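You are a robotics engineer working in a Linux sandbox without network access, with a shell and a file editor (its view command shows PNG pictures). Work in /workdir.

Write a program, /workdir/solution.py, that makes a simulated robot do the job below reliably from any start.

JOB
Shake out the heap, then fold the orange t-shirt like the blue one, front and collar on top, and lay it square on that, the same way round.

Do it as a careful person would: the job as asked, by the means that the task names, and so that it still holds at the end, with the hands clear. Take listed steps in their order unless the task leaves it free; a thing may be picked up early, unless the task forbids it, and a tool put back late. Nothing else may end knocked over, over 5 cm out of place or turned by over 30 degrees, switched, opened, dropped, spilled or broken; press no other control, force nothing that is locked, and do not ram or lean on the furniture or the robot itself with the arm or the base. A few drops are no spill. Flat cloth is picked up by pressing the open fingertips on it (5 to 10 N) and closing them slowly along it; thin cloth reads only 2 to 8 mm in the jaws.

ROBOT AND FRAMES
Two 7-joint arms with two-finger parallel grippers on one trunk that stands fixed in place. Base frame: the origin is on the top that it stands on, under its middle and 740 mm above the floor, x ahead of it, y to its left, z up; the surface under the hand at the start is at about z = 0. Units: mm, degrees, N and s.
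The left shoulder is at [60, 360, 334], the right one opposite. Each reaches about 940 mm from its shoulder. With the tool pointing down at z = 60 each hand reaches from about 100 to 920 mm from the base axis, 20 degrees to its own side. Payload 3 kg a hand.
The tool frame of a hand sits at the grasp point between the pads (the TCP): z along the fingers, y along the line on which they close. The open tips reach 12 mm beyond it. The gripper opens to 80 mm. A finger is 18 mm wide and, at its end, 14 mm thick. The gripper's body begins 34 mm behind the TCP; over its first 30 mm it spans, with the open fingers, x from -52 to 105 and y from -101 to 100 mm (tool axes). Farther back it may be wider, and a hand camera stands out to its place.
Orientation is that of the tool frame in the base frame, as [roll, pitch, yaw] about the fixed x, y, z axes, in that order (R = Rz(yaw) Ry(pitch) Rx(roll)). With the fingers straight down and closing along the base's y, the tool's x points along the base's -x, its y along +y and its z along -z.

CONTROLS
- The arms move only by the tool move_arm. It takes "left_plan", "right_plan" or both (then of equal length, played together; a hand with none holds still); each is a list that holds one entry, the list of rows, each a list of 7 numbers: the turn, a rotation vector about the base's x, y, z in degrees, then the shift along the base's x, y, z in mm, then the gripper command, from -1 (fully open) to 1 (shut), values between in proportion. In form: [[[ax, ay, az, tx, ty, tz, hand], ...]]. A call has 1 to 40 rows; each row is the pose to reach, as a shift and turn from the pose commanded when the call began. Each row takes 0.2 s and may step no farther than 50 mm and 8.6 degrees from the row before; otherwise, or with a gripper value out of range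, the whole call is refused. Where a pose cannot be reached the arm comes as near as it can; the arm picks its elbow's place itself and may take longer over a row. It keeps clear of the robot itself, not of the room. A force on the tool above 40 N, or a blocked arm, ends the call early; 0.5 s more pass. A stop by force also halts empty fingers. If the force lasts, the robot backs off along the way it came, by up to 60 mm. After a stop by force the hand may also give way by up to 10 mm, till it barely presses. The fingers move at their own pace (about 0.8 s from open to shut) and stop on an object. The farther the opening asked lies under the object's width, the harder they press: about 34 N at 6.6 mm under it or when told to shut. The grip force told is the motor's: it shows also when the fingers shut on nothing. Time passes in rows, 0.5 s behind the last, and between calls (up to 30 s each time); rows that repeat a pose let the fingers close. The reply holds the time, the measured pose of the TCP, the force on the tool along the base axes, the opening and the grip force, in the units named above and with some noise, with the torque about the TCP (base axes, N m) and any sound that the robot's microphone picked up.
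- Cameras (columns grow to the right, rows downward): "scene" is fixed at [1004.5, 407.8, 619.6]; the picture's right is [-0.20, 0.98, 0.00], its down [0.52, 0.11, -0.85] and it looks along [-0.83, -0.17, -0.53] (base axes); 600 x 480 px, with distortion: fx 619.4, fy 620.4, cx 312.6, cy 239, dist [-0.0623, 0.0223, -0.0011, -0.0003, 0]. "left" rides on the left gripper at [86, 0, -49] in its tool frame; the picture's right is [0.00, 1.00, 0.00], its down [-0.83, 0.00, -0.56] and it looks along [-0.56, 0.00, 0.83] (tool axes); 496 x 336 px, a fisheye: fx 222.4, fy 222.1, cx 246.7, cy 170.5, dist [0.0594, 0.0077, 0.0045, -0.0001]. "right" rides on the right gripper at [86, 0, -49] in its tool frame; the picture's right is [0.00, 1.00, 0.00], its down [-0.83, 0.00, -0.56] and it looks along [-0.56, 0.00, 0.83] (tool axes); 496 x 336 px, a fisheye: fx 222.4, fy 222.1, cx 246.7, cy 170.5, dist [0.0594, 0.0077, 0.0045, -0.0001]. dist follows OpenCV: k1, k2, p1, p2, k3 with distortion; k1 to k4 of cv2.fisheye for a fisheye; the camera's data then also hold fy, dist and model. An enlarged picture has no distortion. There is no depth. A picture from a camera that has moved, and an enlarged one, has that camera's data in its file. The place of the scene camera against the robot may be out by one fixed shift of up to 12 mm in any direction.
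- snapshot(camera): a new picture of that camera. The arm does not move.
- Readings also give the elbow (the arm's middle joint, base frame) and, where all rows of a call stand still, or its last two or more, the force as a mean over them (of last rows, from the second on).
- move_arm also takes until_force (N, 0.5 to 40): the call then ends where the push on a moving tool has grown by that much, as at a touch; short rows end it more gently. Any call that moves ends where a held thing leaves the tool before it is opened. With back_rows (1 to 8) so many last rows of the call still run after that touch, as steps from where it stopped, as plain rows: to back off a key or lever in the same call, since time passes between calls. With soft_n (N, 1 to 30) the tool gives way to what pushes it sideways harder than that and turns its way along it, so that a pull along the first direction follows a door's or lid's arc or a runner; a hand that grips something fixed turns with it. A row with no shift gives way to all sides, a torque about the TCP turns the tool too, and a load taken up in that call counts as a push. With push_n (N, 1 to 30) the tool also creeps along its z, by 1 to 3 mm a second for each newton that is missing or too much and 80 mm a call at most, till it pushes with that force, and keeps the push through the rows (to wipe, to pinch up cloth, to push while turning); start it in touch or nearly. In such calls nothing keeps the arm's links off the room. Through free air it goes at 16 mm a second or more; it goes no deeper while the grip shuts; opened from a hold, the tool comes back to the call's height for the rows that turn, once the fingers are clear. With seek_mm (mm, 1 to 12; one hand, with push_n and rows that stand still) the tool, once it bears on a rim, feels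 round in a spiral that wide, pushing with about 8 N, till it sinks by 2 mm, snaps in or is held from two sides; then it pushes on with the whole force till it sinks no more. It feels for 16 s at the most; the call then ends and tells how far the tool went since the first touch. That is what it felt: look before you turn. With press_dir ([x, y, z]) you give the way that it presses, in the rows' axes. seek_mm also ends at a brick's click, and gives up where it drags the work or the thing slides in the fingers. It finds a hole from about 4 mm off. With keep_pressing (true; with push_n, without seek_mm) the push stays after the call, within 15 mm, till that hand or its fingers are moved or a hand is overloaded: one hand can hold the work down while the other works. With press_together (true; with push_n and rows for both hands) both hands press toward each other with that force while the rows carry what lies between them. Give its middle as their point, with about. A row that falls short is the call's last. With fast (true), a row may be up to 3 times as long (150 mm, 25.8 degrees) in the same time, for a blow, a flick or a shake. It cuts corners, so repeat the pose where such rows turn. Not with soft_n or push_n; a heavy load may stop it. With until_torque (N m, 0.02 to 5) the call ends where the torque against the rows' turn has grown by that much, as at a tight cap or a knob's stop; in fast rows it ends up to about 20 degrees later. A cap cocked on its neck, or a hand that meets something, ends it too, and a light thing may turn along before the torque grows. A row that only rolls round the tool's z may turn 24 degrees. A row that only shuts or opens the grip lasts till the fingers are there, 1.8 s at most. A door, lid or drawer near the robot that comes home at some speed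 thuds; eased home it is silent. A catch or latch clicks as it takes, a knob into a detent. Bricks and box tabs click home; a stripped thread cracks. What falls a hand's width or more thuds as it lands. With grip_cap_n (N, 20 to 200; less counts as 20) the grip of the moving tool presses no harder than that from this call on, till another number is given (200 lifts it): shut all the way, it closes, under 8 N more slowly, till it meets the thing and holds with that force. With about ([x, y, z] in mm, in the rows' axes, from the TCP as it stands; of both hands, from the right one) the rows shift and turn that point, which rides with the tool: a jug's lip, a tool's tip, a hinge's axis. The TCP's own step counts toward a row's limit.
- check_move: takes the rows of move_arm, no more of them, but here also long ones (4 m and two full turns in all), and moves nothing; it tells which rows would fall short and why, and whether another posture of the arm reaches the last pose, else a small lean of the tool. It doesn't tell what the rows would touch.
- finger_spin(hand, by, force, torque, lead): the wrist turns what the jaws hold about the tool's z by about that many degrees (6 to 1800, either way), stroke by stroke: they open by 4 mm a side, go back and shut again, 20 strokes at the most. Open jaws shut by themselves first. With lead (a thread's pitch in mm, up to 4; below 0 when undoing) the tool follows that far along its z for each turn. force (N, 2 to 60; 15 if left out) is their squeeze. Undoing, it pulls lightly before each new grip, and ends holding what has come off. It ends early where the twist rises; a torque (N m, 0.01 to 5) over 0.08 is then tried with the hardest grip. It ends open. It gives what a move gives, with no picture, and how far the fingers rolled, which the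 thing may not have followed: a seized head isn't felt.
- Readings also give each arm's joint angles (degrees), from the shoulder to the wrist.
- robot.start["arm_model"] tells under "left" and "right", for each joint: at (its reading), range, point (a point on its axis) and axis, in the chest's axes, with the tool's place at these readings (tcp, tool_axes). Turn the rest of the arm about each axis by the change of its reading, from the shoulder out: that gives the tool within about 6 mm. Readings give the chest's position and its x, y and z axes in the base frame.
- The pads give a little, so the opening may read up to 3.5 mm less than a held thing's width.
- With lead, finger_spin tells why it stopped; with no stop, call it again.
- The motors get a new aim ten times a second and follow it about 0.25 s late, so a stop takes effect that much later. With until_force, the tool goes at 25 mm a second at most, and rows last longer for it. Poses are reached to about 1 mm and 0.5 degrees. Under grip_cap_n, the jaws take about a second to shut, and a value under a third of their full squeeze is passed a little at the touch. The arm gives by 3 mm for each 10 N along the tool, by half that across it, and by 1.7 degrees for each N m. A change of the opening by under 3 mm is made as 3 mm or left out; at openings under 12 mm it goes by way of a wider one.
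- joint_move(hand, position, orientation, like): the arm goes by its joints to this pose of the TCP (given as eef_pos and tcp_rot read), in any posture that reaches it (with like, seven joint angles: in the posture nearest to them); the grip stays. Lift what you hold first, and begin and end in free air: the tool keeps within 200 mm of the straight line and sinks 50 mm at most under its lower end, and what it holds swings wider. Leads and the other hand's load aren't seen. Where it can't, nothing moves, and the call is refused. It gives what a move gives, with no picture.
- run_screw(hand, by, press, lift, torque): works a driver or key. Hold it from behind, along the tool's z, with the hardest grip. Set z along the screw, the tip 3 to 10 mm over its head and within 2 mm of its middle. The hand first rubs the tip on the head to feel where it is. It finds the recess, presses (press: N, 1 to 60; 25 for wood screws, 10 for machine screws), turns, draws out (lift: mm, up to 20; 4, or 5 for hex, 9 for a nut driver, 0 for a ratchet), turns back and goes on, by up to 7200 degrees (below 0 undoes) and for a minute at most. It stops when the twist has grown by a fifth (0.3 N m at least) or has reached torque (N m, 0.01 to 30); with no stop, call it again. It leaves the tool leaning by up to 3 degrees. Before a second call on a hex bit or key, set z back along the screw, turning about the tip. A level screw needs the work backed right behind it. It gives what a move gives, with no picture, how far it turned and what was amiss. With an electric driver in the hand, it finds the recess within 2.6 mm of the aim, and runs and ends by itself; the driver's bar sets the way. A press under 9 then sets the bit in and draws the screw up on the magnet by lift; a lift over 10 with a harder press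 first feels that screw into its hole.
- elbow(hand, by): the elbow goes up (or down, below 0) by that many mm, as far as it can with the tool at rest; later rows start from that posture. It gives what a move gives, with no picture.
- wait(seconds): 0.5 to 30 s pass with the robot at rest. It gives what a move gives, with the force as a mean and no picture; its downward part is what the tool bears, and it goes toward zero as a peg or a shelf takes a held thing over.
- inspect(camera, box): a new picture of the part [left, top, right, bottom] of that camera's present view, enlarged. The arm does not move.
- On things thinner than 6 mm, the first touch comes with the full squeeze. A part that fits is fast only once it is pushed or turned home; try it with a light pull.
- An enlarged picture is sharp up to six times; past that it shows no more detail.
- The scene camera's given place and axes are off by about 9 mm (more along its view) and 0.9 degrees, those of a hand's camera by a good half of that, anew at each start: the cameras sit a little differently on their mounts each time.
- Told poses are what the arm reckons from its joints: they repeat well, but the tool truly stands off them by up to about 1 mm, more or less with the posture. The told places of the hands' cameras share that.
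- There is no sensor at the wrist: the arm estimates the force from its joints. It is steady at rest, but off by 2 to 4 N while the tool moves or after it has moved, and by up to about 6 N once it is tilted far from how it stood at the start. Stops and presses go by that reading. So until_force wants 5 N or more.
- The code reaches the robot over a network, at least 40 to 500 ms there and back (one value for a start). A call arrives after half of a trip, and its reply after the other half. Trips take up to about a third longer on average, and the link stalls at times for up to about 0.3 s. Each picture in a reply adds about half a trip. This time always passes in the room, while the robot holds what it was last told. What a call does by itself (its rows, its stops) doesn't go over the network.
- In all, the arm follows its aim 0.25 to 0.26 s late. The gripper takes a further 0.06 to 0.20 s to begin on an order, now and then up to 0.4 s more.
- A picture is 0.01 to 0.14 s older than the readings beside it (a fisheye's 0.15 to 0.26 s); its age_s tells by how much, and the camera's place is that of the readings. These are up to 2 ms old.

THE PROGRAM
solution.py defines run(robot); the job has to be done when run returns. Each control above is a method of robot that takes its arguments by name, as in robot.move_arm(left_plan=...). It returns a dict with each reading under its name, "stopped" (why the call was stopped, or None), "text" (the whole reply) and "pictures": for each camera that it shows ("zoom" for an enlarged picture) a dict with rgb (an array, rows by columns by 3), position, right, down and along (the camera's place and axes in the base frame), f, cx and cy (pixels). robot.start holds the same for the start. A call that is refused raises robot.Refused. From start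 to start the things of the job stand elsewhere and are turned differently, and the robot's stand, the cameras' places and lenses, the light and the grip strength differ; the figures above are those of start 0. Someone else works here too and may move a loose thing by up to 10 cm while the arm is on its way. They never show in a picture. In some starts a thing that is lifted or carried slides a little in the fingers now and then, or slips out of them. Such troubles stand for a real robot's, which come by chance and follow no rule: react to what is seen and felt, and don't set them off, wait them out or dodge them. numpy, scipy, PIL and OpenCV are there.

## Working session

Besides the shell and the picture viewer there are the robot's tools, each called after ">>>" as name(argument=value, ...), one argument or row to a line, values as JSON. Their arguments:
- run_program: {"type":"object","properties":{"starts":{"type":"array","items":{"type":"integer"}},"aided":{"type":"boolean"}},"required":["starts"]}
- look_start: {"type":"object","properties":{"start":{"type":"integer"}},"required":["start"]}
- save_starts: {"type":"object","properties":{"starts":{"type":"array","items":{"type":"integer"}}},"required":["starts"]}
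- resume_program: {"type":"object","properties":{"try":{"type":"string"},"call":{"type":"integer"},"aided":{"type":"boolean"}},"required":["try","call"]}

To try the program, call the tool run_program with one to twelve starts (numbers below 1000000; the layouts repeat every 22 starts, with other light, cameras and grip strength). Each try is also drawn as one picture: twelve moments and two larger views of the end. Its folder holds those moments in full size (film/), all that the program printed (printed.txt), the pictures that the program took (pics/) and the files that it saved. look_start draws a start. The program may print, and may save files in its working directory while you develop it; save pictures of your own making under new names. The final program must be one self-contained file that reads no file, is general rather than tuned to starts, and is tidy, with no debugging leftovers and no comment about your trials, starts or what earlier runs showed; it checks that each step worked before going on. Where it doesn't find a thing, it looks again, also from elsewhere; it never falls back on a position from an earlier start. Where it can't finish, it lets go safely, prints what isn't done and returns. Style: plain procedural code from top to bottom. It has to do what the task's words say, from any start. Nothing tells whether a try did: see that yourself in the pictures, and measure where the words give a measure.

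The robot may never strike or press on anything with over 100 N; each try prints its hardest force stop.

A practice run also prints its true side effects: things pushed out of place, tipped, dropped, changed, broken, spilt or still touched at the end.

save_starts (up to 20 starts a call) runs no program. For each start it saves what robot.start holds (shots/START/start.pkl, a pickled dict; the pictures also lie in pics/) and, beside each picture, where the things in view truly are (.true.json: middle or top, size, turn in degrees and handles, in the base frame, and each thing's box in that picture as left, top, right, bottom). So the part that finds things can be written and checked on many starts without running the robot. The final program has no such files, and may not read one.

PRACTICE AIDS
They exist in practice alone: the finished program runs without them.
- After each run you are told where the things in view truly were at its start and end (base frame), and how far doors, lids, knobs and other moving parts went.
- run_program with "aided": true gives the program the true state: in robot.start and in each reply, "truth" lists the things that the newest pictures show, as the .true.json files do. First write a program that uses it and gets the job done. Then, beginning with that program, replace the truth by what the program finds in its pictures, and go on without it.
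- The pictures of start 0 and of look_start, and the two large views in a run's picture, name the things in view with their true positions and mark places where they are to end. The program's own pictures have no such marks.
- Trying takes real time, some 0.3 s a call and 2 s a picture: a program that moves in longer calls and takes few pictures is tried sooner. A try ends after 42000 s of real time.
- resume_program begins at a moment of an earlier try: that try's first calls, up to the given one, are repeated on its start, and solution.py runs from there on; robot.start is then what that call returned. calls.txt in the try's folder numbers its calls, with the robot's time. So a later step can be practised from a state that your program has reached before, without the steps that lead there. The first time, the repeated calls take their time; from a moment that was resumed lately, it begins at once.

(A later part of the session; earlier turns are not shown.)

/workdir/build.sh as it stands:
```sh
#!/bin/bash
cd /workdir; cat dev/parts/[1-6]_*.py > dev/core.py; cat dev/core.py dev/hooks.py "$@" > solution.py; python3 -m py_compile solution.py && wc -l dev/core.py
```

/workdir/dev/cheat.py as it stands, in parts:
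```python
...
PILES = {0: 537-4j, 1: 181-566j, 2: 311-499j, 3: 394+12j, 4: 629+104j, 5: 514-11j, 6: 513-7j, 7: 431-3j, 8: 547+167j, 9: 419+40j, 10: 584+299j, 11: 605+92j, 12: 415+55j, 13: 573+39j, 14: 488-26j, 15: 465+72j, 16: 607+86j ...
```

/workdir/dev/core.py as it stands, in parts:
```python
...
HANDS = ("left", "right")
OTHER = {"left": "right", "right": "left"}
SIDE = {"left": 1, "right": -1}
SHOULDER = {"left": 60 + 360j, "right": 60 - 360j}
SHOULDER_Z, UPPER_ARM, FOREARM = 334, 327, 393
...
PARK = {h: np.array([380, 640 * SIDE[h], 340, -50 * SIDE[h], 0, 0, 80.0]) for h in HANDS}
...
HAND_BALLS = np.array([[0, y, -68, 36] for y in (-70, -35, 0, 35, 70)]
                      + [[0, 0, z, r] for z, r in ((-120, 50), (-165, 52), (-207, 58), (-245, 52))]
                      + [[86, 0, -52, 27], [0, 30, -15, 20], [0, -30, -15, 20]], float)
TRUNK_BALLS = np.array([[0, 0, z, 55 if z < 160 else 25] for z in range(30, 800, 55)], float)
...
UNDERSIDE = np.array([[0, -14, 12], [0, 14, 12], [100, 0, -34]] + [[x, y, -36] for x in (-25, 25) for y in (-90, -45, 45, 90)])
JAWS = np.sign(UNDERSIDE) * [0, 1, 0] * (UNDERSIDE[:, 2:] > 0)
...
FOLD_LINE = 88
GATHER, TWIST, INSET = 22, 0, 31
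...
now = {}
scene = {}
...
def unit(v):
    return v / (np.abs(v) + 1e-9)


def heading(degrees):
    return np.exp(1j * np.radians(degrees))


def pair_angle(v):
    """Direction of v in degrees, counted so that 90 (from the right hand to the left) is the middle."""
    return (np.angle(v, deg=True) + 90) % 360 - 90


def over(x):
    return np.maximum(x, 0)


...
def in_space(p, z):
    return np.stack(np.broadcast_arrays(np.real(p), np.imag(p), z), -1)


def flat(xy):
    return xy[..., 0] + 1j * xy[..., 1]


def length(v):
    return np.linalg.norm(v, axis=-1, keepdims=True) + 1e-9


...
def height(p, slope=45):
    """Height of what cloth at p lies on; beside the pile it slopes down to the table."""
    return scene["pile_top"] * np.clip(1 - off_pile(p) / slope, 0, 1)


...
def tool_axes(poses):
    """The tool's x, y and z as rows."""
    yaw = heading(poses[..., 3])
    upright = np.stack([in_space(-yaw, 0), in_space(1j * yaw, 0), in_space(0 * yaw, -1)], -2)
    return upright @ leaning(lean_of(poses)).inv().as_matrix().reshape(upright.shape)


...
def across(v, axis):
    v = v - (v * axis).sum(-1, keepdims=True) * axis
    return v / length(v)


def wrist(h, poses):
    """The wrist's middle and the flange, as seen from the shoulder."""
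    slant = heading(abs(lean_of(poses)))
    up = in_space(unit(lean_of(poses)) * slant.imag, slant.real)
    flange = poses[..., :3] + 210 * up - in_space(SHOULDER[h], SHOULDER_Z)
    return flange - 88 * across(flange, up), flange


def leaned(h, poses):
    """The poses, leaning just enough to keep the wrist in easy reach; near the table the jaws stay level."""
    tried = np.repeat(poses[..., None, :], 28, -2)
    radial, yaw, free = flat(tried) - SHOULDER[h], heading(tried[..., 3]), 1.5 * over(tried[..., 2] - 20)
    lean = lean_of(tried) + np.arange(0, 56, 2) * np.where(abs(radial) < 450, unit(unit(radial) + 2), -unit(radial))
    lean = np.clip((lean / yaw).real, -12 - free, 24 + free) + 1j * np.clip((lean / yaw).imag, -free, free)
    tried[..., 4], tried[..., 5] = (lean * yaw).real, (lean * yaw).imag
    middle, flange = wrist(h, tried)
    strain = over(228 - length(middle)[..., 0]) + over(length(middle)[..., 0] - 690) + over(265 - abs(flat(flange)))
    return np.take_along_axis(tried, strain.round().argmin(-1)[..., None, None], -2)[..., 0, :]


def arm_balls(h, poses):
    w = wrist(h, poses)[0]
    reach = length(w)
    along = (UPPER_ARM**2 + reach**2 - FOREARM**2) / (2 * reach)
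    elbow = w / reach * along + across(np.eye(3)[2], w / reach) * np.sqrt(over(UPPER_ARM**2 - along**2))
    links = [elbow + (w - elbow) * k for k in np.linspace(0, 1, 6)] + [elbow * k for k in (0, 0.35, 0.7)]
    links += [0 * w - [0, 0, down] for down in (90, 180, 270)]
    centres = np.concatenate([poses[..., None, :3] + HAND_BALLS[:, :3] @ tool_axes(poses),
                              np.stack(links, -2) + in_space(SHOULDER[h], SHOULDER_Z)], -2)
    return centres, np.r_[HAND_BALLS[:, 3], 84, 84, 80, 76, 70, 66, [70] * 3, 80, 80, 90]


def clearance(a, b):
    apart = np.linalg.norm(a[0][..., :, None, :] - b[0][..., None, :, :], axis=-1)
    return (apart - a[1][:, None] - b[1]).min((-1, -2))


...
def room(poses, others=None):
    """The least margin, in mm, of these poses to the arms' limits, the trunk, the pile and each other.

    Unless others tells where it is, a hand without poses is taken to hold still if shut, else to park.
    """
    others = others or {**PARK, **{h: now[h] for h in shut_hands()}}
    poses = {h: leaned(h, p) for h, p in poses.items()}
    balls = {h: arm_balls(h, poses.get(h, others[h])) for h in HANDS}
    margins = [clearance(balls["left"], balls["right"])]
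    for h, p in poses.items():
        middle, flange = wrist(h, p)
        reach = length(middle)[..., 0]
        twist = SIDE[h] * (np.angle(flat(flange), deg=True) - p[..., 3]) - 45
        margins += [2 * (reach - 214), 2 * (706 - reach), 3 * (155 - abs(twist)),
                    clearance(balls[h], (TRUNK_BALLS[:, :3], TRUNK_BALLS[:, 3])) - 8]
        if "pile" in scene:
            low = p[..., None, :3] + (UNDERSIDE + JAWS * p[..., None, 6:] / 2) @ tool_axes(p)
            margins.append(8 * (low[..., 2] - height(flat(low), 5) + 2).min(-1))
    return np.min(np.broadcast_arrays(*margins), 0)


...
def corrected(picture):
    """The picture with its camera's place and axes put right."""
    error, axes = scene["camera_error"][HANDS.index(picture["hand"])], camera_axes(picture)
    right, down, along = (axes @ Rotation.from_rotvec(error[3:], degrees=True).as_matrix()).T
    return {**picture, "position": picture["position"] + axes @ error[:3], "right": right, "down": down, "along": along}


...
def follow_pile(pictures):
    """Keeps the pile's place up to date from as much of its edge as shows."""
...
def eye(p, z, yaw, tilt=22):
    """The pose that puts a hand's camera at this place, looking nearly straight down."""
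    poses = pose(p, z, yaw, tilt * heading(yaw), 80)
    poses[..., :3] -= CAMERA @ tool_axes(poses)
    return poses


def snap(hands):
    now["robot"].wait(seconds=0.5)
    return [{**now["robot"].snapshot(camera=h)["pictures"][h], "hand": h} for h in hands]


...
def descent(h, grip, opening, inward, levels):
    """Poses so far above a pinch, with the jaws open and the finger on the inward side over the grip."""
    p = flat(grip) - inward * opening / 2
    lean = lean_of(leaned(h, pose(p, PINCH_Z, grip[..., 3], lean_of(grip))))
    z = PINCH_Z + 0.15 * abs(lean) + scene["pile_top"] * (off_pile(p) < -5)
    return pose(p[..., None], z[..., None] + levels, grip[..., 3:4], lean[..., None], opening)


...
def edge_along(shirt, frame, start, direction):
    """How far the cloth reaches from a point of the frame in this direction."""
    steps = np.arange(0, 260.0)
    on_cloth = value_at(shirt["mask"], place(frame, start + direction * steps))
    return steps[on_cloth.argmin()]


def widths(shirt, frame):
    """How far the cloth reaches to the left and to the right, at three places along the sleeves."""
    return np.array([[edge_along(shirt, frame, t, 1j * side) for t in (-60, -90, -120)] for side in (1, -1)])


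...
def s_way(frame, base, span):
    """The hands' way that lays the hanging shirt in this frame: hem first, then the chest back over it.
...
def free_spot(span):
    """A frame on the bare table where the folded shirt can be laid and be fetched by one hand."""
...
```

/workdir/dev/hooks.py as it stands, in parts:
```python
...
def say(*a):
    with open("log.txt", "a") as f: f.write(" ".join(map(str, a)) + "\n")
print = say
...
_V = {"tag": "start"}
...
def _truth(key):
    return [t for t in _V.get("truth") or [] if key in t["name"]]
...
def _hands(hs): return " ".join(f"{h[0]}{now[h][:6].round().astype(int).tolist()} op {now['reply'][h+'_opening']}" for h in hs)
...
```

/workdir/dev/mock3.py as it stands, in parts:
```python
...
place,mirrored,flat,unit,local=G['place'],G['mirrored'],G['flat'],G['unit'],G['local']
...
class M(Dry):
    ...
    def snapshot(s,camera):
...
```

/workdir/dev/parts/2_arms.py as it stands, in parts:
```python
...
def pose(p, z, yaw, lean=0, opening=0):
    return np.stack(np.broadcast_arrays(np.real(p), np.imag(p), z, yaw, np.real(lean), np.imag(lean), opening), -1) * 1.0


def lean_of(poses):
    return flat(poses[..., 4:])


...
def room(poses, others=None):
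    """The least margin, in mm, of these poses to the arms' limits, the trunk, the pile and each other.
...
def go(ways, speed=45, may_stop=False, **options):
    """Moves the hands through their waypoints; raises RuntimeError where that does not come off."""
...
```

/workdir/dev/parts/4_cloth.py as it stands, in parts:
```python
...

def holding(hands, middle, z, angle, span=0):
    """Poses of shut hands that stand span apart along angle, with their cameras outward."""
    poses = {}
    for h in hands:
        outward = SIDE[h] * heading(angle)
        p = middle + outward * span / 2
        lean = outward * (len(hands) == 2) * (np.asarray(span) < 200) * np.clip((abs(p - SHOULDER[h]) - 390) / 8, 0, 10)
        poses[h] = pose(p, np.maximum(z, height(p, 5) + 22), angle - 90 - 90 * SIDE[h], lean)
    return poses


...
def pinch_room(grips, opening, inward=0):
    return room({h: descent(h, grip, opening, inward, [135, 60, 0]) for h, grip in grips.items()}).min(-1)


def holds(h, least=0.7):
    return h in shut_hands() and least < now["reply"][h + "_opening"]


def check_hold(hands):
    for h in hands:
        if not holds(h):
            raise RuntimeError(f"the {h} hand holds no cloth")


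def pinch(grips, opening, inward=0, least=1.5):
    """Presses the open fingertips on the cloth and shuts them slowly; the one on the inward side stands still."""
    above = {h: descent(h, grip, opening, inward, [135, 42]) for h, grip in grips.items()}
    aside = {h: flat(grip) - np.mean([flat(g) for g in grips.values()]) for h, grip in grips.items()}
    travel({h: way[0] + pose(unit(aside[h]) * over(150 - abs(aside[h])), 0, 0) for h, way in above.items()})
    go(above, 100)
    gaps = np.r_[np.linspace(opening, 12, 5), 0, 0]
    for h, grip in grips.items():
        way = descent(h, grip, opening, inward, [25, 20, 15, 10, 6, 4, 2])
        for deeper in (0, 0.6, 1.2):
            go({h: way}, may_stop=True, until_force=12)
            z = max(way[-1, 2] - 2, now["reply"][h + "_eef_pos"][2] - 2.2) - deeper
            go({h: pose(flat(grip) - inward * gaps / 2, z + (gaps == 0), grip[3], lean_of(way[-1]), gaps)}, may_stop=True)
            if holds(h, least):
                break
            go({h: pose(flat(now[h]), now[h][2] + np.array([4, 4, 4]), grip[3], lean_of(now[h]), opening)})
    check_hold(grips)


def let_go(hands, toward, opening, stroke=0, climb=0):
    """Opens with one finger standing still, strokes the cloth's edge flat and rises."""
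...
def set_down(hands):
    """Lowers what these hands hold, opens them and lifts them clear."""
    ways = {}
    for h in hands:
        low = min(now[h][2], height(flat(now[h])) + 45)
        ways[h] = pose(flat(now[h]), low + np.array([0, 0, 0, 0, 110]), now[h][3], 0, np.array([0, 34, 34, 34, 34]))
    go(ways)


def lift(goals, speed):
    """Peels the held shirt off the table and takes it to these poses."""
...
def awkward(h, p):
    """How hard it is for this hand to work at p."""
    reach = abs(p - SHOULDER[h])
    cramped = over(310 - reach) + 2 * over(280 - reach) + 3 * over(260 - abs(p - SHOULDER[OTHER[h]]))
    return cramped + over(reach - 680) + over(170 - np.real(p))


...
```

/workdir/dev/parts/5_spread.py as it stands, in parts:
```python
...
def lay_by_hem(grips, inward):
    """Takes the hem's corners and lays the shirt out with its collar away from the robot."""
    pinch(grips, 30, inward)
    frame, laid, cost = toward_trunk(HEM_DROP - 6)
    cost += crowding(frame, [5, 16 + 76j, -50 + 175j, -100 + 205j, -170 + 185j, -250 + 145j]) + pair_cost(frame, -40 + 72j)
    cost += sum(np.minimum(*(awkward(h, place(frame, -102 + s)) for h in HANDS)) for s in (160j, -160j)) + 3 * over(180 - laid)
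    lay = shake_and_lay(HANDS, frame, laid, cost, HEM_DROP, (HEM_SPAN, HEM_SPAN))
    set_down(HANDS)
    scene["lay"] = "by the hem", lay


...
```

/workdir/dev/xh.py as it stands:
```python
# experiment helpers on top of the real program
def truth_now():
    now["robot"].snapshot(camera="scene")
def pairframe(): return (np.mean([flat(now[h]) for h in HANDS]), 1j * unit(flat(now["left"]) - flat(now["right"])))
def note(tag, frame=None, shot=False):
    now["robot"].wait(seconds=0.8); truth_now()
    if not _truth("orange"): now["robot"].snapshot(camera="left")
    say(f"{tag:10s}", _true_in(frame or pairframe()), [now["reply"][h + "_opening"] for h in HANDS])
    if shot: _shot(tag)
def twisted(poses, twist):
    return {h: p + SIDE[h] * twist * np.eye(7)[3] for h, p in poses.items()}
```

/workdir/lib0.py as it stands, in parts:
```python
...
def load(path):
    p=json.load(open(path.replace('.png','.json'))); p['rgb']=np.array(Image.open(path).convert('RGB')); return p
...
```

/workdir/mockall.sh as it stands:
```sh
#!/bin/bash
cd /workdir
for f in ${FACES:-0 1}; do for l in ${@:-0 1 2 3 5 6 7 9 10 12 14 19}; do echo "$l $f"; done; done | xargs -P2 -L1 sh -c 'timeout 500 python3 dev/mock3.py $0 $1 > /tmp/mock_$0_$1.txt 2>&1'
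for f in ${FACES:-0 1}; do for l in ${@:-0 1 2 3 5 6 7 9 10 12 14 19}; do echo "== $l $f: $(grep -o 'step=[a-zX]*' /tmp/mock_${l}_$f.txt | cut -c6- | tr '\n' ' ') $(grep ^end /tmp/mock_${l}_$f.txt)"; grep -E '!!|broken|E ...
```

```bash
cd /workdir && python3 - <<'E'
import re
def sub(f,a,b):
    p='dev/parts/'+f; s=open(p).read(); assert s.count(a)==1,(f,a,s.count(a)); open(p,'w').write(s.replace(a,b))
sub('2_arms.py','''def leaned(h, poses):
    """The poses, leaning just enough to keep the wrist in easy reach; near the table the jaws stay level."""
''','''def elbow(middle):
    """Where the elbow stands over an arm whose wrist has this middle."""
    reach = length(middle)
    along = (UPPER_ARM**2 + reach**2 - FOREARM**2) / (2 * reach)
    return middle / reach * along + across(np.eye(3)[2], middle / reach) * np.sqrt(over(UPPER_ARM**2 - along**2))


def leaned(h, poses):
    """The poses, leaning just enough to keep the wrist in easy reach and the elbow off a wall behind.

    Near the table the jaws stay level.
    """
''')
sub('2_arms.py','''    return np.take_along_axis(tried, strain''','''    strain += over(-(flat(elbow(middle)) / unit(flat(middle))).real - 115)
    return np.take_along_axis(tried, strain''')
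sub('2_arms.py','''    w = wrist(h, poses)[0]
    reach = length(w)
    along = (UPPER_ARM**2 + reach**2 - FOREARM**2) / (2 * reach)
    elbow = w / reach * along + across(np.eye(3)[2], w / reach) * np.sqrt(over(UPPER_ARM**2 - along**2))
    links = [elbow + (w - elbow) * k for k in np.linspace(0, 1, 6)] + [elbow * k for k in (0, 0.35, 0.7)]
    links += [0 * w - [0, 0, down] for down in (90, 180, 270)]
''','''    w = wrist(h, poses)[0]
    bend = elbow(w)
    links = [bend + (w - bend) * k for k in np.linspace(0, 1, 6)] + [bend * k for k in (0, 0.35, 0.7)]
    links += [0 * w - [0, 0, down] for down in (90, 180, 270)] + [w + in_space(-60j * SIDE[h] * unit(flat(w)), 0)]
''')
sub('2_arms.py','80, 80, 90]','80, 80, 90, 78]')
sub('2_arms.py','height(flat(low), 5) + 2)','height(flat(low), 18) + 2)')
E
./build.sh; cat > /tmp/e.py <<'E'
import pickle,sys,numpy as np,glob,re
G={}; exec(open('/workdir/dev/core.py').read(),G); globals().update(G)
def cl(l,r):
    a,b=arm_balls('left',np.array(l+[0],float)),arm_balls('right',np.array(r+[0],float))
    D=np.linalg.norm(a[0][:,None]-b[0][None],axis=-1)-a[1][:,None]-b[1]
    n=len(HAND_BALLS); i,j=np.unravel_index(D.argmin(),D.shape)
    print(l,r,'all',D.min().round(),i,j)
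cl([332, 80, 120, -37, 0, 0],[459, -19, 115, 143, 8, -6])
cl([203, 39, 229, -60, 0, 0],[369, -53, 210, 57, 0, 0])
print('ok ones')
import re,glob
rows=[]
for f in sorted(glob.glob('/workdir/runs/03*/log.txt')):
    for m in re.finditer(r'(pinch|laid|release).* l(\[[^\]]*\]) op \S+ r(\[[^\]]*\])',open(f).read()):
        l,r=eval(m[2]),eval(m[3])
        if len(l)==6:
            rows.append((clearance(arm_balls('left',np.array(l+[0.])),arm_balls('right',np.array(r+[0.]))),l,r,f))
for c,l,r,f in sorted(rows,key=lambda x:x[0])[:14]: cl(l,r)
scene.update(pile_top=41)
for L,c,a in ((0,535-2j,-134),(7,430-2j,-137),(14,492-23j,-134),(12,414+55j,-127),(3,394+12j,-120),(9,419+40j,-150)):
    scene['pile']=(c,heading(a)); w=s_way(scene['pile'],41,150); print(L)
    for k in (0,4,8): cl(*[leaned(h,w[h][k])[:6].round().astype(int).tolist() for h in HANDS])
E
python3 /tmp/e.py
```

```text
1188 dev/core.py
[332, 80, 120, -37, 0, 0] [459, -19, 115, 143, 8, -6] all -1.0 7 24
[203, 39, 229, -60, 0, 0] [369, -53, 210, 57, 0, 0] all -8.0 7 24
ok ones
[424, -6, 80, -33, -8, 5] [551, -89, 80, 147, 8, -5] all -5.0 7 24
[438, -1, 81, -36, -8, 6] [554, -87, 81, 144, 8, -6] all -3.0 7 24
[439, 7, 81, -42, -7, 7] [548, -91, 81, 138, 7, -7] all 7.0 7 24
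[405, -7, 80, -45, -7, 7] [509, -111, 80, 135, 7, -7] all 10.0 7 24
[344, 20, 82, -46, -5, 5] [448, -89, 82, 134, 7, -7] all 15.0 7 24
[447, 17, 81, -44, -7, 7] [557, -91, 81, 136, 7, -7] all 16.0 7 24
[341, 24, 80, -47, -4, 4] [450, -93, 80, 133, 7, -7] all 19.0 7 24
[434, 11, 80, -41, -8, 7] [553, -94, 80, 139, 8, -7] all 20.0 7 24
[444, 19, 81, -44, -7, 7] [559, -92, 81, 136, 7, -7] all 20.0 7 24
[401, -1, 81, -44, -7, 7] [516, -113, 81, 136, 7, -7] all 21.0 7 24
[583, 33, 16, -91, 0, 10] [581, -111, 15, 89, 0, -10] all 22.0 24 24
[571, 74, 17, -93, 1, 10] [563, -73, 16, 87, -1, -10] all 28.0 24 24
[434, -51, 16, -112, 4, 9] [379, -186, 16, 68, 0, 0] all 30.0 24 24
[316, 65, 16, -86, 0, 0] [326, -82, 17, 94, 0, 0] all 31.0 7 7
0
[453, 5, 446, -44, -7, 7] [545, -84, 446, 136, 7, -7] all 3.0 7 24
[588, 145, 206, -44, -7, 7] [680, 56, 206, 136, 7, -7] all 5.0 7 24
[444, 19, 81, -44, -7, 7] [559, -92, 81, 136, 7, -7] all 20.0 7 24
7
[348, 9, 446, -47, -5, 6] [436, -84, 446, 133, 6, -7] all 10.0 7 24
[490, 142, 206, -47, -7, 7] [578, 48, 206, 133, 7, -7] all 16.0 7 24
[340, 24, 81, -47, -4, 4] [449, -93, 81, 133, 7, -7] all 19.0 7 24
14
[410, -16, 446, -44, -7, 7] [502, -105, 446, 136, 7, -7] all 4.0 7 24
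[545, 124, 206, -44, -7, 7] [637, 35, 206, 136, 7, -7] all 6.0 7 24
[401, -2, 81, -44, -7, 7] [516, -113, 81, 136, 7, -7] all 20.0 7 24
12
[332, 52, 446, -37, -2, 2] [434, -25, 446, 143, 8, -6] all -10.0 7 24
[448, 207, 206, -37, -3, 2] [551, 130, 206, 143, 8, -6] all -8.0 7 24
[321, 65, 81, -37, 0, 0] [449, -31, 81, 143, 8, -6] all -5.0 7 24
3
[313, -1, 446, -30, -5, 3] [423, -65, 446, 150, 8, -5] all -19.0 7 24
[410, 167, 206, -30, -1, 1] [520, 103, 206, 150, 9, -5] all -25.0 7 24
[301, 10, 81, -30, -4, 2] [439, -70, 81, 150, 9, -5] all -6.0 7 24
9
[342, 69, 446, -60, -1, 2] [406, -41, 446, 120, 5, -9] all 28.0 7 24
[510, 166, 206, -60, -5, 9] [574, 56, 206, 120, 5, -9] all 27.0 24 24
[337, 85, 81, -60, 0, 0] [417, -53, 81, 120, 5, -9] all 37.0 7 24
```

```bash
cd /workdir && python3 - <<'E'
import re
def sub(f,a,b):
    p='dev/parts/'+f; s=open(p).read(); assert s.count(a)==1,(f,a,s.count(a)); open(p,'w').write(s.replace(a,b))
sub('2_arms.py','.real - 115)','.real - 125)')
sub('4_cloth.py','''def holding(hands, middle, z, angle, span=0):
    """Poses of shut hands that stand span apart along angle, with their cameras outward."""''','''def holding(hands, middle, z, angle, span=0, roll=10):
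    """Poses of shut hands that stand span apart along angle, with their cameras outward.

    The wrists of hands that are close together roll apart, unless the arm is bent too sharply for that.
    """''')
sub('4_cloth.py','''        lean = outward * (len(hands) == 2) * (np.asarray(span) < 200) * np.clip((abs(p - SHOULDER[h]) - 390) / 8, 0, 10)
        poses[h] = pose(p, np.maximum(z, height(p, 5) + 22), angle - 90 - 90 * SIDE[h], lean)''','''        lean = (len(hands) == 2) * (np.asarray(span) < 200) * np.clip((abs(p - SHOULDER[h]) + z - 390) / 8, 0, roll)
        poses[h] = pose(p, np.maximum(z, height(p, 5) + 22), angle - 90 - 90 * SIDE[h], outward * lean)''')
sub('4_cloth.py','''            if holds(h, least):
                break
            go({h: pose(flat(now[h]), now[h][2] + np.array([4, 4, 4]), grip[3], lean_of(now[h]), opening)})''','''            if holds(h, least) or z > way[-1, 2] + 8:
                break
            go({h: pose(flat(now[h]), now[h][2] + np.array([4, 4, 4]), grip[3], lean_of(now[h]), opening)})''')
sub('4_cloth.py','''        ways[h] = pose(flat(now[h]), low + np.array([0, 0, 0, 0, 110]), now[h][3], 0, np.array([0, 34, 34, 34, 34]))
''','''        ways[h] = pose(flat(now[h]), low + np.array([0, 0, 0, 0, 110]), now[h][3], lean, np.array([0, 34, 34, 34, 34]))
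''')
sub('4_cloth.py','''        low = min(now[h][2], height(flat(now[h])) + 45)
''','''        low = min(now[h][2], height(flat(now[h])) + 45)
        lean = unit(lean_of(now[h])) * min(abs(lean_of(now[h])), 12) * (abs(flat(now["left"] - now["right"])) < 200)
''')
sub('5_spread.py','[5, 16 + 76j, -50 + 175j, -100 + 205j, -170 + 185j, -250 + 145j]','[25, 32 + 76j, -30 + 195j, -90 + 230j, -170 + 195j, -250 + 145j]')
E
cat > dev/x35.py <<'E'
# experiment: ways to keep the hem shut
def fold_sleeve(shirt, frame, side):
    inward, reach = -1j * side * frame[1], widths(shirt, frame)[int(side < 0)]
    folded = reach[1] < 125
    along = -65 - 27 * reach.argmax() if folded else SLEEVE_AT
    edge = min(edge_along(shirt, frame, along, 1j * side), 200)
    start = place(frame, along + 1j * side * (edge - 32))
    goal = place(frame, (along - 4 if folded else -88) + 1j * side * (2 * FOLD_LINE - edge - 12 if folded else 0))
    sweep = np.linspace(0, np.pi, 7)[1:]
    p = start + (goal - start) * (1 - np.cos(sweep)) / 2
    z = np.interp(sweep, [0, np.pi], [18, 30]) + min(0.55 * abs(goal - start), 60) * np.sin(sweep)
    choices = []
    for h in HANDS:
        for angle in pair_angle(inward * np.array([1j, -1j])):
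            grips, way = holding([h], start, 0, angle), holding([h], p, z, angle)
            spare = min(pinch_room(grips, 28, inward), room(way).min(), 30)
            choices.append((spare - abs(angle - 90) / 50 - awkward(h, start) / 10 - abs(start - SHOULDER[h]) / 100, spare, grips, way))
    _, spare, grips, way = max(choices, key=lambda c: c[0])
    if spare < -5:
        raise RuntimeError("a sleeve is out of reach")
    _V["tag"] = "sleeve"
    pinch(grips, 28, inward)
    go(way)
    check_hold(grips)
    let_go(grips, inward, 30, 8, 15)

def x_way(frame, base, span, along, z, k, gather, twist, roll):
    along, z, k = (np.array(a, float) for a in (along, z, k))
    origin, direction = np.asarray(frame[0])[..., None], np.asarray(frame[1])[..., None]
    spans = np.maximum(span + 10 - (10 + gather) * k, 118)
    ways = holding(HANDS, origin + direction * along, z + base, pair_angle(direction / 1j), spans, 15 + (roll - 15) * k)
    return {h: way + pose(0, 0, SIDE[h] * twist * k) for h, way in ways.items()}
ALL, PLAIN = (20, 25, 27), (0, 0, 15)
def s_way(frame, base, span, setting=ALL):
    return x_way(frame, base, span, [52, 52, -46, -114, -142, -112, -42, 15, 48], [405, 365, 295, 210, 165, 180, 160, 108, 40], [1, 1, 1, 1, 1, .7, .3, 0, 0], *setting)
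def xnote(tag, frame=None, pics=False):
    note(tag, frame, pics)
    say("           blue", [(t["centre"], t.get("yaw")) for t in _truth("blue")], _hands(HANDS))
    if pics:
        pickle.dump({"pics": [now["robot"].snapshot(camera=h)["pictures"][h] | {"hand": h} for h in HANDS], "scene": dict(scene), "frame": frame, "now": {h: now[h] for h in HANDS}}, open(f"m_{tag}.pkl", "wb"))
def fold_in_half(shirt, frame):
    _V["tag"] = "folded"
    aside = 1j * np.array([1, -1]) * (np.clip(widths(shirt, frame)[:, :2].mean(1), 82, 98) - 14)
    left, right = (place(frame, s - 60 - INSET + edge_along(shirt, frame, s - 60, 1)) for s in aside)
    span = abs(left - right)
    say("   pile room", room(s_way(scene["pile"], scene["pile_top"], span)).round().tolist(), room(s_way(scene["pile"], scene["pile_top"], span, PLAIN)).round().tolist())
    spot = None if room(s_way(scene["pile"], scene["pile_top"], span)).min() > 2 else free_spot(span)
    base = 0 if spot else scene["pile_top"]
    pinch(holding(HANDS, (left + right) / 2, 0, pair_angle(left - right), span), min(INSET, 28), 1j * unit(left - right))
    scene["lay"] = None, None
    target = spot or scene["pile"]
    way = lambda along, z, setting, k=1: x_way(target, base, span, along, z, k, *setting)
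    lift({h: w[0] for h, w in way([52], [405], PLAIN).items()}, 45)
    follow_pile([corrected(p) for p in snap(HANDS)])
    target = spot or scene["pile"]
    scene["shirt"] = target[0]
    for tag, setting in (("roll", (0, 0, 27)), ("+narrow", (20, 0, 27)), ("+twist", ALL)):
        go(way([52], [405], setting)); xnote(tag)
    A, Z = [52, 52, -46, -114, -142], [405, 365, 295, 210, 165]
    go(way(A, Z, ALL)); xnote("land_all", target, True)
    go(way(A[::-1], Z[::-1], ALL)); go(way([52], [405], PLAIN)); xnote("plain2")
    go(way(A, Z, PLAIN)); xnote("land_plain", target, True)
    go(way(A[::-1], Z[::-1], PLAIN))
    if FINISH == "dab":
        D, E = [-50, -50, -50, 30, 70], [405, 365, 365, 290, 215]
        go(way(D, E, PLAIN)); xnote("dabbed", target, True)
        go(way(D[:2:-1] + [0, 52, 52], E[:2:-1] + [365, 405, 405], PLAIN)); xnote("plain3")
        go(way(A, Z, PLAIN)); xnote("land_dab", target, True)
    else:
        go(way([-5, -5, -5, -5, 0, 55, 45, -46, -114, -142], [405, 400, 390, 380, 352, 300, 278, 252, 203, 165], PLAIN)); xnote("land_z", target, True)
    go(way([-112, -42, 15, 48], [180, 160, 108, 40], PLAIN, [.7, .3, 0, 0]))
    check_hold(HANDS)
    let_go(HANDS, target[1], 24, 53)
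    scene["lay"] = "folded", None
    _V["folds"] = 1
_A, _B = dict(SLEEVE_AT=-86), dict(SLEEVE_AT=-112)
_C, _D = dict(FINISH="dab"), dict(FINISH="z")
VARIANTS = {PILES[l]: v for ls, v in (((0, 1, 3), {**_A, **_C}), ((5, 2, 7), {**_B, **_C}), ((19, 10, 9), {**_A, **_D}), ((14, 4, 12), {**_B, **_D})) for l in ls}
LIMIT = 290
E
./build.sh dev/cheat.py dev/xh.py dev/x35.py; sed -n 1,200p dev/mock3.py | head -80
```

```text
1192 dev/core.py
# scripted cloth + IK check for the v2 program: mock3.py <layout> [variant]
import sys,os,pickle,numpy as np,cv2,shutil
from scipy.spatial.transform import Rotation as Rot
sys.path.insert(0,'/workdir/dev'); sys.path.insert(0,'/workdir'); import cal
from dry import Dry
from lib0 import project
L=int(sys.argv[1]); VAR=int(sys.argv[2]) if len(sys.argv)>2 else 0
d=f'/tmp/mock/{L}_{VAR}'; shutil.rmtree(d,ignore_errors=True); os.makedirs(d); os.chdir(d); os.environ['MOCKDIR']=d; os.environ['LIMIT']='700'
G={}; exec(compile(open('/workdir/solution.py').read(),'solution.py','exec'),G)
SC=pickle.load(open('/workdir/dev/scenes.pkl','rb'))[L]
place,mirrored,flat,unit,local=G['place'],G['mirrored'],G['flat'],G['unit'],G['local']
C={'poly':SC['heap']+np.exp(1j*np.arange(14)*np.pi/7)*np.tile([105,80],7),'daisy':None,'tips':0,'hem':0,'line':0}
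def dense(p): return np.concatenate([np.linspace(a,b,12) for a,b in zip(p,np.roll(p,-1))])
class M(Dry):
    def __init__(s,i): super().__init__(i,G['say']); s.sv=cal.survey(i)
    def move_arm(s,**k):
        r=super().move_arm(**k)
        for h in ('left','right'): s.r[h+'_opening']=r[h+'_opening']=max(r[h+'_opening'],5)
        return r
    def snapshot(s,camera):
        s.r['time']+=.4; s.n+=1
        for k,(h,p) in enumerate(s.sv):
            if h==camera: s.sv.pop(k); return {'pictures':{camera:p}}
        p=dict(s.start['pictures'][camera]); R=Rot.from_euler('xyz',s.r[camera+'_tcp_rot'],degrees=True)
        p['position']=list(np.array(s.r[camera+'_eef_pos'])+R.apply([86,0,-49]));p['right']=R.apply([0,1,0]);p['down']=R.apply([-.828,0,-.561]);p['along']=R.apply([-.561,0,.828])
        q=G['corrected']({**p,'hand':camera})
        im=np.zeros_like(p['rgb']); im[:]=(130,90,55)
        def fill(poly,z,c):
            u,v,_=project(q,G['in_space'](poly,z)); cv2.fillPoly(im,[(np.c_[u,v]*16).astype('i4')],c,cv2.LINE_8,4)
        fill(dense(place(SC['pile'],mirrored(G['FOLDED']))),35,(55,75,95))
        P=dense(C['poly']); fill(P,G['height'](P)+4,(150,78,48))
        if C['daisy'] is not None: P=C['daisy']+43*np.exp(1j*np.arange(20)*np.pi/10); fill(P,G['height'](P)+4,(160,150,135))
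        p['rgb']=im
        return {'pictures':{camera:p}}
def laid(fr,hands,frame,l,cost,drop,spans):
    now=G['now']; back=min(local(fr,np.mean([flat(now[h]) for h in hands])).real-50,-150); C['daisy']=None
    def cut(P): q=local(fr,dense(P)); return place(fr,np.maximum(q.real,back)+1j*q.imag)
    if drop==420:
        C['line']+=1; s=-30 if C['line']==1 else 85
        C['poly']=place(fr,np.array([s,s-50+45j,-290+50j,-290-50j,s-60-55j]))
    elif drop==290:
        C['tips']+=1
        if C['tips']==1:
            side=-1 if VAR else 1
            S=mirrored(G['TOP']+G['SLEEVE']+[-372+143j]); f=(0,G['heading'](-36*side)); P=place(f,S); P=P-P.real.max()-1j*place(f,-145).imag
            C['poly']=cut(place(fr,P)); C['daisy']=None
        else: C['poly']=cut(place(fr,mirrored([0,143j,-200+143j,-260+180j])))
    else:
        C['hem']+=1; C['fr']=fr
        C['poly']=cut(place(fr,mirrored(G['TOP']+[-75+185j,-160+185j,-170+146j,-372+143j])))
        if VAR and C['hem']==1: C['daisy']=place(fr,-140)
G['_wrap']('shake_and_lay',laid)
def sleeve(r,shirt,frame,s):
    q=local(C['fr'],C['poly']); lim=88+np.maximum(-q.real-150,0)*.25; C['poly']=place(C['fr'],q.real+1j*s*np.minimum(q.imag*s,lim))
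G['_wrap']('fold_sleeve',sleeve)
def packet(fr): C['poly']=place(fr,mirrored([88,97+48j,82+84j,-96+82j,-96])); C['daisy']=place(fr,-48)
def lg(r,hands,toward,*a):
    if len(hands)==2: packet((G['scene']['shirt'],toward))
G['_wrap']('let_go',lg); G['_wrap']('carry',lambda *a: packet(G['scene']['pile']))
G['run'](M(L)); print(open('log.txt').read())
```

```bash
cd /workdir && sed -i 's/^def note(tag, frame=None, shot=False):/def note(tag, frame=None, shot=False):\n    if _MOCK: return/' dev/xh.py && ./build.sh dev/cheat.py dev/xh.py dev/x35.py && time FACES=0 ./mockall.sh; grep -H "pile room" /tmp/mock_*_0.txt | cut -c6-170
```

```text
1192 dev/core.py
== 0 0: start line line line tips tips hem sleeve folded  end t=236 c=134 real=12
== 1 0: start line line line tips tips line tips tips hem sleeve folded carried  end t=297 c=163 real=14
== 2 0: start line line line tips tips line tips tips hem sleeve folded carried  end t=293 c=163 real=13
== 3 0: start line line line tips tips line tips tips hem hemX hemX hemX hemX hemX hemX hemX hemX hemX  end t=304 c=176 real=15
step broken off: a sleeve is out of reach
step broken off: no room for the move
== 5 0: start line line line tips tips hem sleeve folded  end t=236 c=134 real=12
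== 6 0: start line line line tips tips line tips tips hem sleeve folded  end t=275 c=155 real=13
== 7 0: start line line line tips tips hem sleeve folded  end t=239 c=135 real=11
== 9 0: start line line line tips tips hem sleeve folded  end t=234 c=131 real=12
== 10 0: start line line line tips tips hem sleeve folded carried  end t=253 c=139 real=12
== 12 0: start line line line tips tips hem hemX hemX hemX hemX line tips tips hem hemX hemX hemX hemX line tips  end t=300 c=172 real=16
step broken off: a sleeve is out of reach
== 14 0: start line line line tips tips line tips tips hem sleeve folded  end t=270 c=151 real=13
== 19 0: start line line line tips tips hem sleeve folded  end t=229 c=129 real=11
mock_0_0.txt:   pile room [69.0, 69.0, 69.0, 69.0, 39.0, 84.0, 78.0, 59.0, 55.0] [59.0, 58.0, 59.0, 58.0, 56.0, 60.0, 60.0, 59.0, 55.0]
mock_10_0.txt:   pile room [-23.0, -19.0, -38.0, -134.0, -181.0, -127.0, -31.0, -23.0, -7.0] [-32.0, -26.0, -30.0, -118.0, -167.0, -117.0, -33.0, -23.0, -7.0]
mock_14_0.txt:   pile room [70.0, 70.0, 70.0, 70.0, 70.0, 85.0, 80.0, 60.0, 56.0] [62.0, 60.0, 61.0, 60.0, 60.0, 62.0, 62.0, 60.0, 56.0]
mock_19_0.txt:   pile room [68.0, 68.0, 68.0, 68.0, 46.0, 83.0, 73.0, 53.0, 49.0] [53.0, 52.0, 53.0, 53.0, 52.0, 54.0, 55.0, 53.0, 49.0]
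mock_1_0.txt:   pile room [-53.0, -48.0, -17.0, -57.0, -108.0, -55.0, -31.0, -44.0, -77.0] [-48.0, -44.0, -17.0, -44.0, -95.0, -45.0, -28.0, -44.0, -77.0]
mock_2_0.txt:   pile room [37.0, 36.0, 31.0, -87.0, -148.0, -86.0, 31.0, 21.0, -2.0] [38.0, 36.0, 32.0, -80.0, -143.0, -81.0, 32.0, 21.0, -2.0]
mock_5_0.txt:   pile room [70.0, 70.0, 70.0, 70.0, 70.0, 85.0, 88.0, 71.0, 67.0] [72.0, 71.0, 70.0, 69.0, 68.0, 70.0, 72.0, 71.0, 67.0]
mock_6_0.txt:   pile room [68.0, 68.0, 68.0, 68.0, 40.0, 83.0, 67.0, 46.0, 42.0] [46.0, 44.0, 46.0, 46.0, 46.0, 48.0, 48.0, 46.0, 42.0]
mock_7_0.txt:   pile room [72.0, 72.0, 72.0, 72.0, 72.0, 87.0, 89.0, 72.0, 67.0] [75.0, 73.0, 72.0, 71.0, 70.0, 72.0, 73.0, 72.0, 67.0]
mock_9_0.txt:   pile room [60.0, 61.0, 69.0, 69.0, 69.0, 84.0, 107.0, 102.0, 86.0] [100.0, 101.0, 99.0, 82.0, 75.0, 84.0, 101.0, 102.0, 86.0]
real	1m24.220s
user	2m27.380s
sys	0m7.310s
```

```bash
cd /workdir && cut -c1-200 /tmp/mock_3_0.txt | sed -n 12,48p; cut -c1-200 /tmp/mock_6_0.txt | sed -n 12,28p
```

```text
   pinch t=82 c=48 r[175, -47, 14, 45, 0, 0] op 5 [z15.4 F0 5]
   laid tips (264,3)@7 t=90 c=51 l[108, 114, 150, -82, 24, -11] op 5 r[142, -144, 150, 98, 26, 10] op 5
L5 t=97 c=56 real=8 step=tips mid (153,7) area 52 print 0 whole True held ['left']
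   fit 70 0.62 (249,11)@-2
   fit 79 1.00 (226,-86)@-28
   fit 78 0.56 (254,125)@13
L6 t=108 c=62 real=8 step=tips mid (153,7) area 52 print 0 whole True held []
   fit 70 0.63 (248,11)@-1
   fit 79 1.00 (225,-86)@-28
   fit 78 0.56 (253,130)@13
   pinch t=117 c=66 l[224, 134, 15, -105, -1, -4] op 5 [z15.7 F0 5]
   laid line (205,6)@-120 t=126 c=69 l[340, 240, 150, -120, 4, -1] op 5
L7 t=128 c=72 real=9 step=line mid (257,103) area 35 print 0 whole False held ['left']
   pinch t=137 c=76 r[175, -47, 14, 45, 0, 0] op 5 [z15.4 F0 5]
   laid tips (264,3)@7 t=145 c=79 l[108, 114, 150, -82, 24, -11] op 5 r[142, -144, 150, 98, 26, 10] op 5
L8 t=152 c=84 real=9 step=tips mid (170,-9) area 56 print 0 whole True held ['left']
   fit 70 1.00 (265,4)@8
L9 t=160 c=89 real=10 step=tips mid (170,-9) area 56 print 0 whole True held []
   fit 70 1.00 (265,4)@8
   pinch t=176 c=96 l[209, 122, 14, -82, 0, -3] op 5 r[243, -125, 14, 98, 0, 0] op 5 [z15.4 F0 5] [z15.4 F0 5]
   laid hem (260,15)@0 t=184 c=99 l[110, 143, 196, -90, 27, -12] op 5 r[110, -113, 196, 90, 18, 8] op 5
L10 t=191 c=104 real=11 step=hem mid (152,15) area 62 print 0 whole True held []
   fit 87 0.80 (262,15)@0
   top (2,-0)@0 True [[172, 187, 187], [172, 187, 187]]
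   widths [[172, 187, 187], [172, 187, 187]] []
step broken off: a sleeve is out of reach
   recover t=191 c=104 l[201, -44, 462, -75, 6, -21] op 34.0 r[380, -640, 340, 50, 0, 0] op 34.0 ['[z15.4 F0', '5]', '[z15.4 F0', '5]']
L11 t=196 c=108 real=11 step=hemX mid (152,15) area 62 print 0 whole True held []
   widths [[172, 187, 187], [172, 187, 189]] []
step broken off: a sleeve is out of reach
   recover t=196 c=108 l[183, -38, 462, -60, 11, -19] op 34.0 r[380, -640, 340, 50, 0, 0] op 34.0 ['[z15.4 F0', '5]', '[z15.4 F0', '5]']
L12 t=198 c=111 real=11 step=hemX mid (152,15) area 62 print 0 whole True held []
   widths [[172, 187, 187], [172, 187, 189]] []
step broken off: a sleeve is out of reach
   recover t=198 c=111 l[183, -38, 462, -60, 11, -19] op 34.0 r[380, -640, 340, 50, 0, 0] op 34.0 ['[z15.4 F0', '5]', '[z15.4 F0', '5]']
L13 t=200 c=114 real=12 step=hemX mid (152,15) area 62 print 0 whole True held []
   widths [[172, 187, 187], [172, 187, 189]] []
   pinch t=82 c=48 r[253, -105, 14, 90, 0, 0] op 5 [z15.4 F0 5]
   laid tips (375,-15)@0 t=90 c=51 l[185, 115, 100, -90, 13, -5] op 5 r[185, -145, 100, 90, 21, 7] op 5
L5 t=94 c=55 real=8 step=tips mid (236,-2) area 71 print 0 whole False held ['left']
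   fit 70 0.61 (360,-7)@-11
   fit 79 1.00 (325,-99)@-35
   fit 78 0.57 (380,114)@7
L6 t=103 c=60 real=8 step=tips mid (235,1) area 72 print 0 whole True held []
   fit 70 0.63 (360,-6)@-10
   fit 79 1.00 (326,-98)@-35
   fit 78 0.57 (381,108)@6
   pinch t=114 c=65 l[350, 121, 14, -105, 0, 0] op 5 [z15.4 F0 5]
   laid line (277,-49)@-112 t=123 c=68 l[380, 200, 150, -112, 0, 0] op 5
L7 t=125 c=71 real=9 step=line mid (316,54) area 35 print 0 whole False held ['left']
   pinch t=134 c=75 r[253, -105, 14, 90, 0, 0] op 5 [z15.4 F0 5]
   laid tips (375,-15)@0 t=142 c=78 l[185, 115, 100, -90, 13, -5] op 5 r[185, -145, 100, 90, 21, 7] op 5
L8 t=147 c=82 real=9 step=tips mid (254,-15) area 71 print 0 whole True held ['left']
   fit 70 1.00 (376,-15)@-0
```

```bash
cd /workdir && cat > /tmp/e.py <<'E'
import pickle,sys,numpy as np,glob,re
G={}; exec(open('/workdir/dev/core.py').read(),G); globals().update(G)
SC=pickle.load(open('/workdir/dev/scenes.pkl','rb')); scene.update(SC[3])
now.update({h:PARK[h].copy() for h in HANDS})
def parts(h,p):
    p=leaned(h,p); b=arm_balls(h,p); o=arm_balls(OTHER[h],PARK[OTHER[h]])
    middle, flange = wrist(h, p); reach = length(middle)[..., 0]
    twist = SIDE[h] * (np.angle(flat(flange), deg=True) - p[..., 3]) - 45
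    low = p[..., None, :3] + (UNDERSIDE + JAWS * p[..., None, 6:] / 2) @ tool_axes(p)
    D=np.linalg.norm(b[0][-1][:,None]-o[0][None],axis=-1)-b[1][:,None]-o[1]
    return dict(arm=clearance(b,o).min(),ij=np.unravel_index(D.argmin(),D.shape),near=(2*(reach-214)).min(),tw=(3*(155-abs(twist))).min(),pole=(clearance(b,(TRUNK_BALLS[:, :3], TRUNK_BALLS[:, 3])) - 8).min(),pile=(8 * (low[..., 2] - height(flat(low), 18) + 2).min(-1)).min(),lean=lean_of(p[-1]))
for start in (176+170j,176-140j,200+170j,200-170j,200+130j,176+130j):
  inward=-1j*np.sign(start.imag)
  for h in HANDS:
    for angle in pair_angle(inward * np.array([1j, -1j])):
        g=holding([h],start,0,angle)[h]
        print(start,h,round(angle),{k:np.round(v) .tolist() for k,v in parts(h,descent(h,g,28,inward,[135,60,0])).items()})
E
python3 /tmp/e.py
```

```text
(176+170j) left 0 {'arm': 366.0, 'ij': [4, 23], 'near': -66.0, 'tw': 183.0, 'pole': 112.0, 'pile': 44.0, 'lean': (12+0j)}
(176+170j) left 180 {'arm': 370.0, 'ij': [0, 23], 'near': -12.0, 'tw': 207.0, 'pole': 126.0, 'pile': 64.0, 'lean': (24+0j)}
(176+170j) right 0 {'arm': 32.0, 'ij': [4, 23], 'near': 510.0, 'tw': 96.0, 'pole': 21.0, 'pile': 27.0, 'lean': 0j}
(176+170j) right 180 {'arm': 32.0, 'ij': [0, 23], 'near': 510.0, 'tw': 294.0, 'pole': 21.0, 'pile': 27.0, 'lean': 0j}
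(176-140j) left 180 {'arm': 54.0, 'ij': [0, 23], 'near': 451.0, 'tw': 98.0, 'pole': 11.0, 'pile': 27.0, 'lean': 0j}
(176-140j) left 0 {'arm': 54.0, 'ij': [4, 23], 'near': 451.0, 'tw': 292.0, 'pole': 11.0, 'pile': 27.0, 'lean': 0j}
(176-140j) right 180 {'arm': 337.0, 'ij': [0, 23], 'near': -26.0, 'tw': 200.0, 'pole': 95.0, 'pile': 44.0, 'lean': (12-0j)}
(176-140j) right 0 {'arm': 341.0, 'ij': [4, 23], 'near': 26.0, 'tw': 193.0, 'pole': 105.0, 'pile': 64.0, 'lean': (24+0j)}
(200+170j) left 0 {'arm': 373.0, 'ij': [4, 23], 'near': -38.0, 'tw': 176.0, 'pole': 118.0, 'pile': 44.0, 'lean': (12+0j)}
(200+170j) left 180 {'arm': 377.0, 'ij': [0, 23], 'near': 21.0, 'tw': 216.0, 'pole': 138.0, 'pile': 64.0, 'lean': (24+0j)}
(200+170j) right 0 {'arm': 50.0, 'ij': [4, 23], 'near': 521.0, 'tw': 103.0, 'pole': 35.0, 'pile': 27.0, 'lean': 0j}
(200+170j) right 180 {'arm': 50.0, 'ij': [0, 23], 'near': 521.0, 'tw': 287.0, 'pole': 35.0, 'pile': 27.0, 'lean': 0j}
(200-170j) left 180 {'arm': 50.0, 'ij': [0, 23], 'near': 521.0, 'tw': 103.0, 'pole': 35.0, 'pile': 27.0, 'lean': 0j}
(200-170j) left 0 {'arm': 50.0, 'ij': [4, 23], 'near': 521.0, 'tw': 287.0, 'pole': 35.0, 'pile': 27.0, 'lean': 0j}
(200-170j) right 180 {'arm': 373.0, 'ij': [0, 23], 'near': -38.0, 'tw': 176.0, 'pole': 118.0, 'pile': 44.0, 'lean': (12-0j)}
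(200-170j) right 0 {'arm': 377.0, 'ij': [4, 23], 'near': 21.0, 'tw': 216.0, 'pole': 138.0, 'pile': 64.0, 'lean': (24+0j)}
(200+130j) left 0 {'arm': 335.0, 'ij': [4, 23], 'near': 14.0, 'tw': 199.0, 'pole': 97.0, 'pile': 44.0, 'lean': (12+0j)}
(200+130j) left 180 {'arm': 337.0, 'ij': [0, 23], 'near': 27.0, 'tw': 189.0, 'pole': 105.0, 'pile': 50.0, 'lean': (17+0j)}
(200+130j) right 0 {'arm': 77.0, 'ij': [4, 23], 'near': 444.0, 'tw': 107.0, 'pole': 22.0, 'pile': 27.0, 'lean': 0j}
(200+130j) right 180 {'arm': 77.0, 'ij': [0, 23], 'near': 444.0, 'tw': 283.0, 'pole': 22.0, 'pile': 27.0, 'lean': 0j}
(176+130j) left 0 {'arm': 327.0, 'ij': [4, 23], 'near': -12.0, 'tw': 206.0, 'pole': 90.0, 'pile': 44.0, 'lean': (12+0j)}
(176+130j) left 180 {'arm': 331.0, 'ij': [0, 23], 'near': 32.0, 'tw': 187.0, 'pole': 96.0, 'pile': 62.0, 'lean': (23+0j)}
(176+130j) right 0 {'arm': 61.0, 'ij': [4, 23], 'near': 432.0, 'tw': 99.0, 'pole': 6.0, 'pile': 27.0, 'lean': 0j}
(176+130j) right 180 {'arm': 61.0, 'ij': [0, 23], 'near': 432.0, 'tw': 291.0, 'pole': 6.0, 'pile': 27.0, 'lean': 0j}
```

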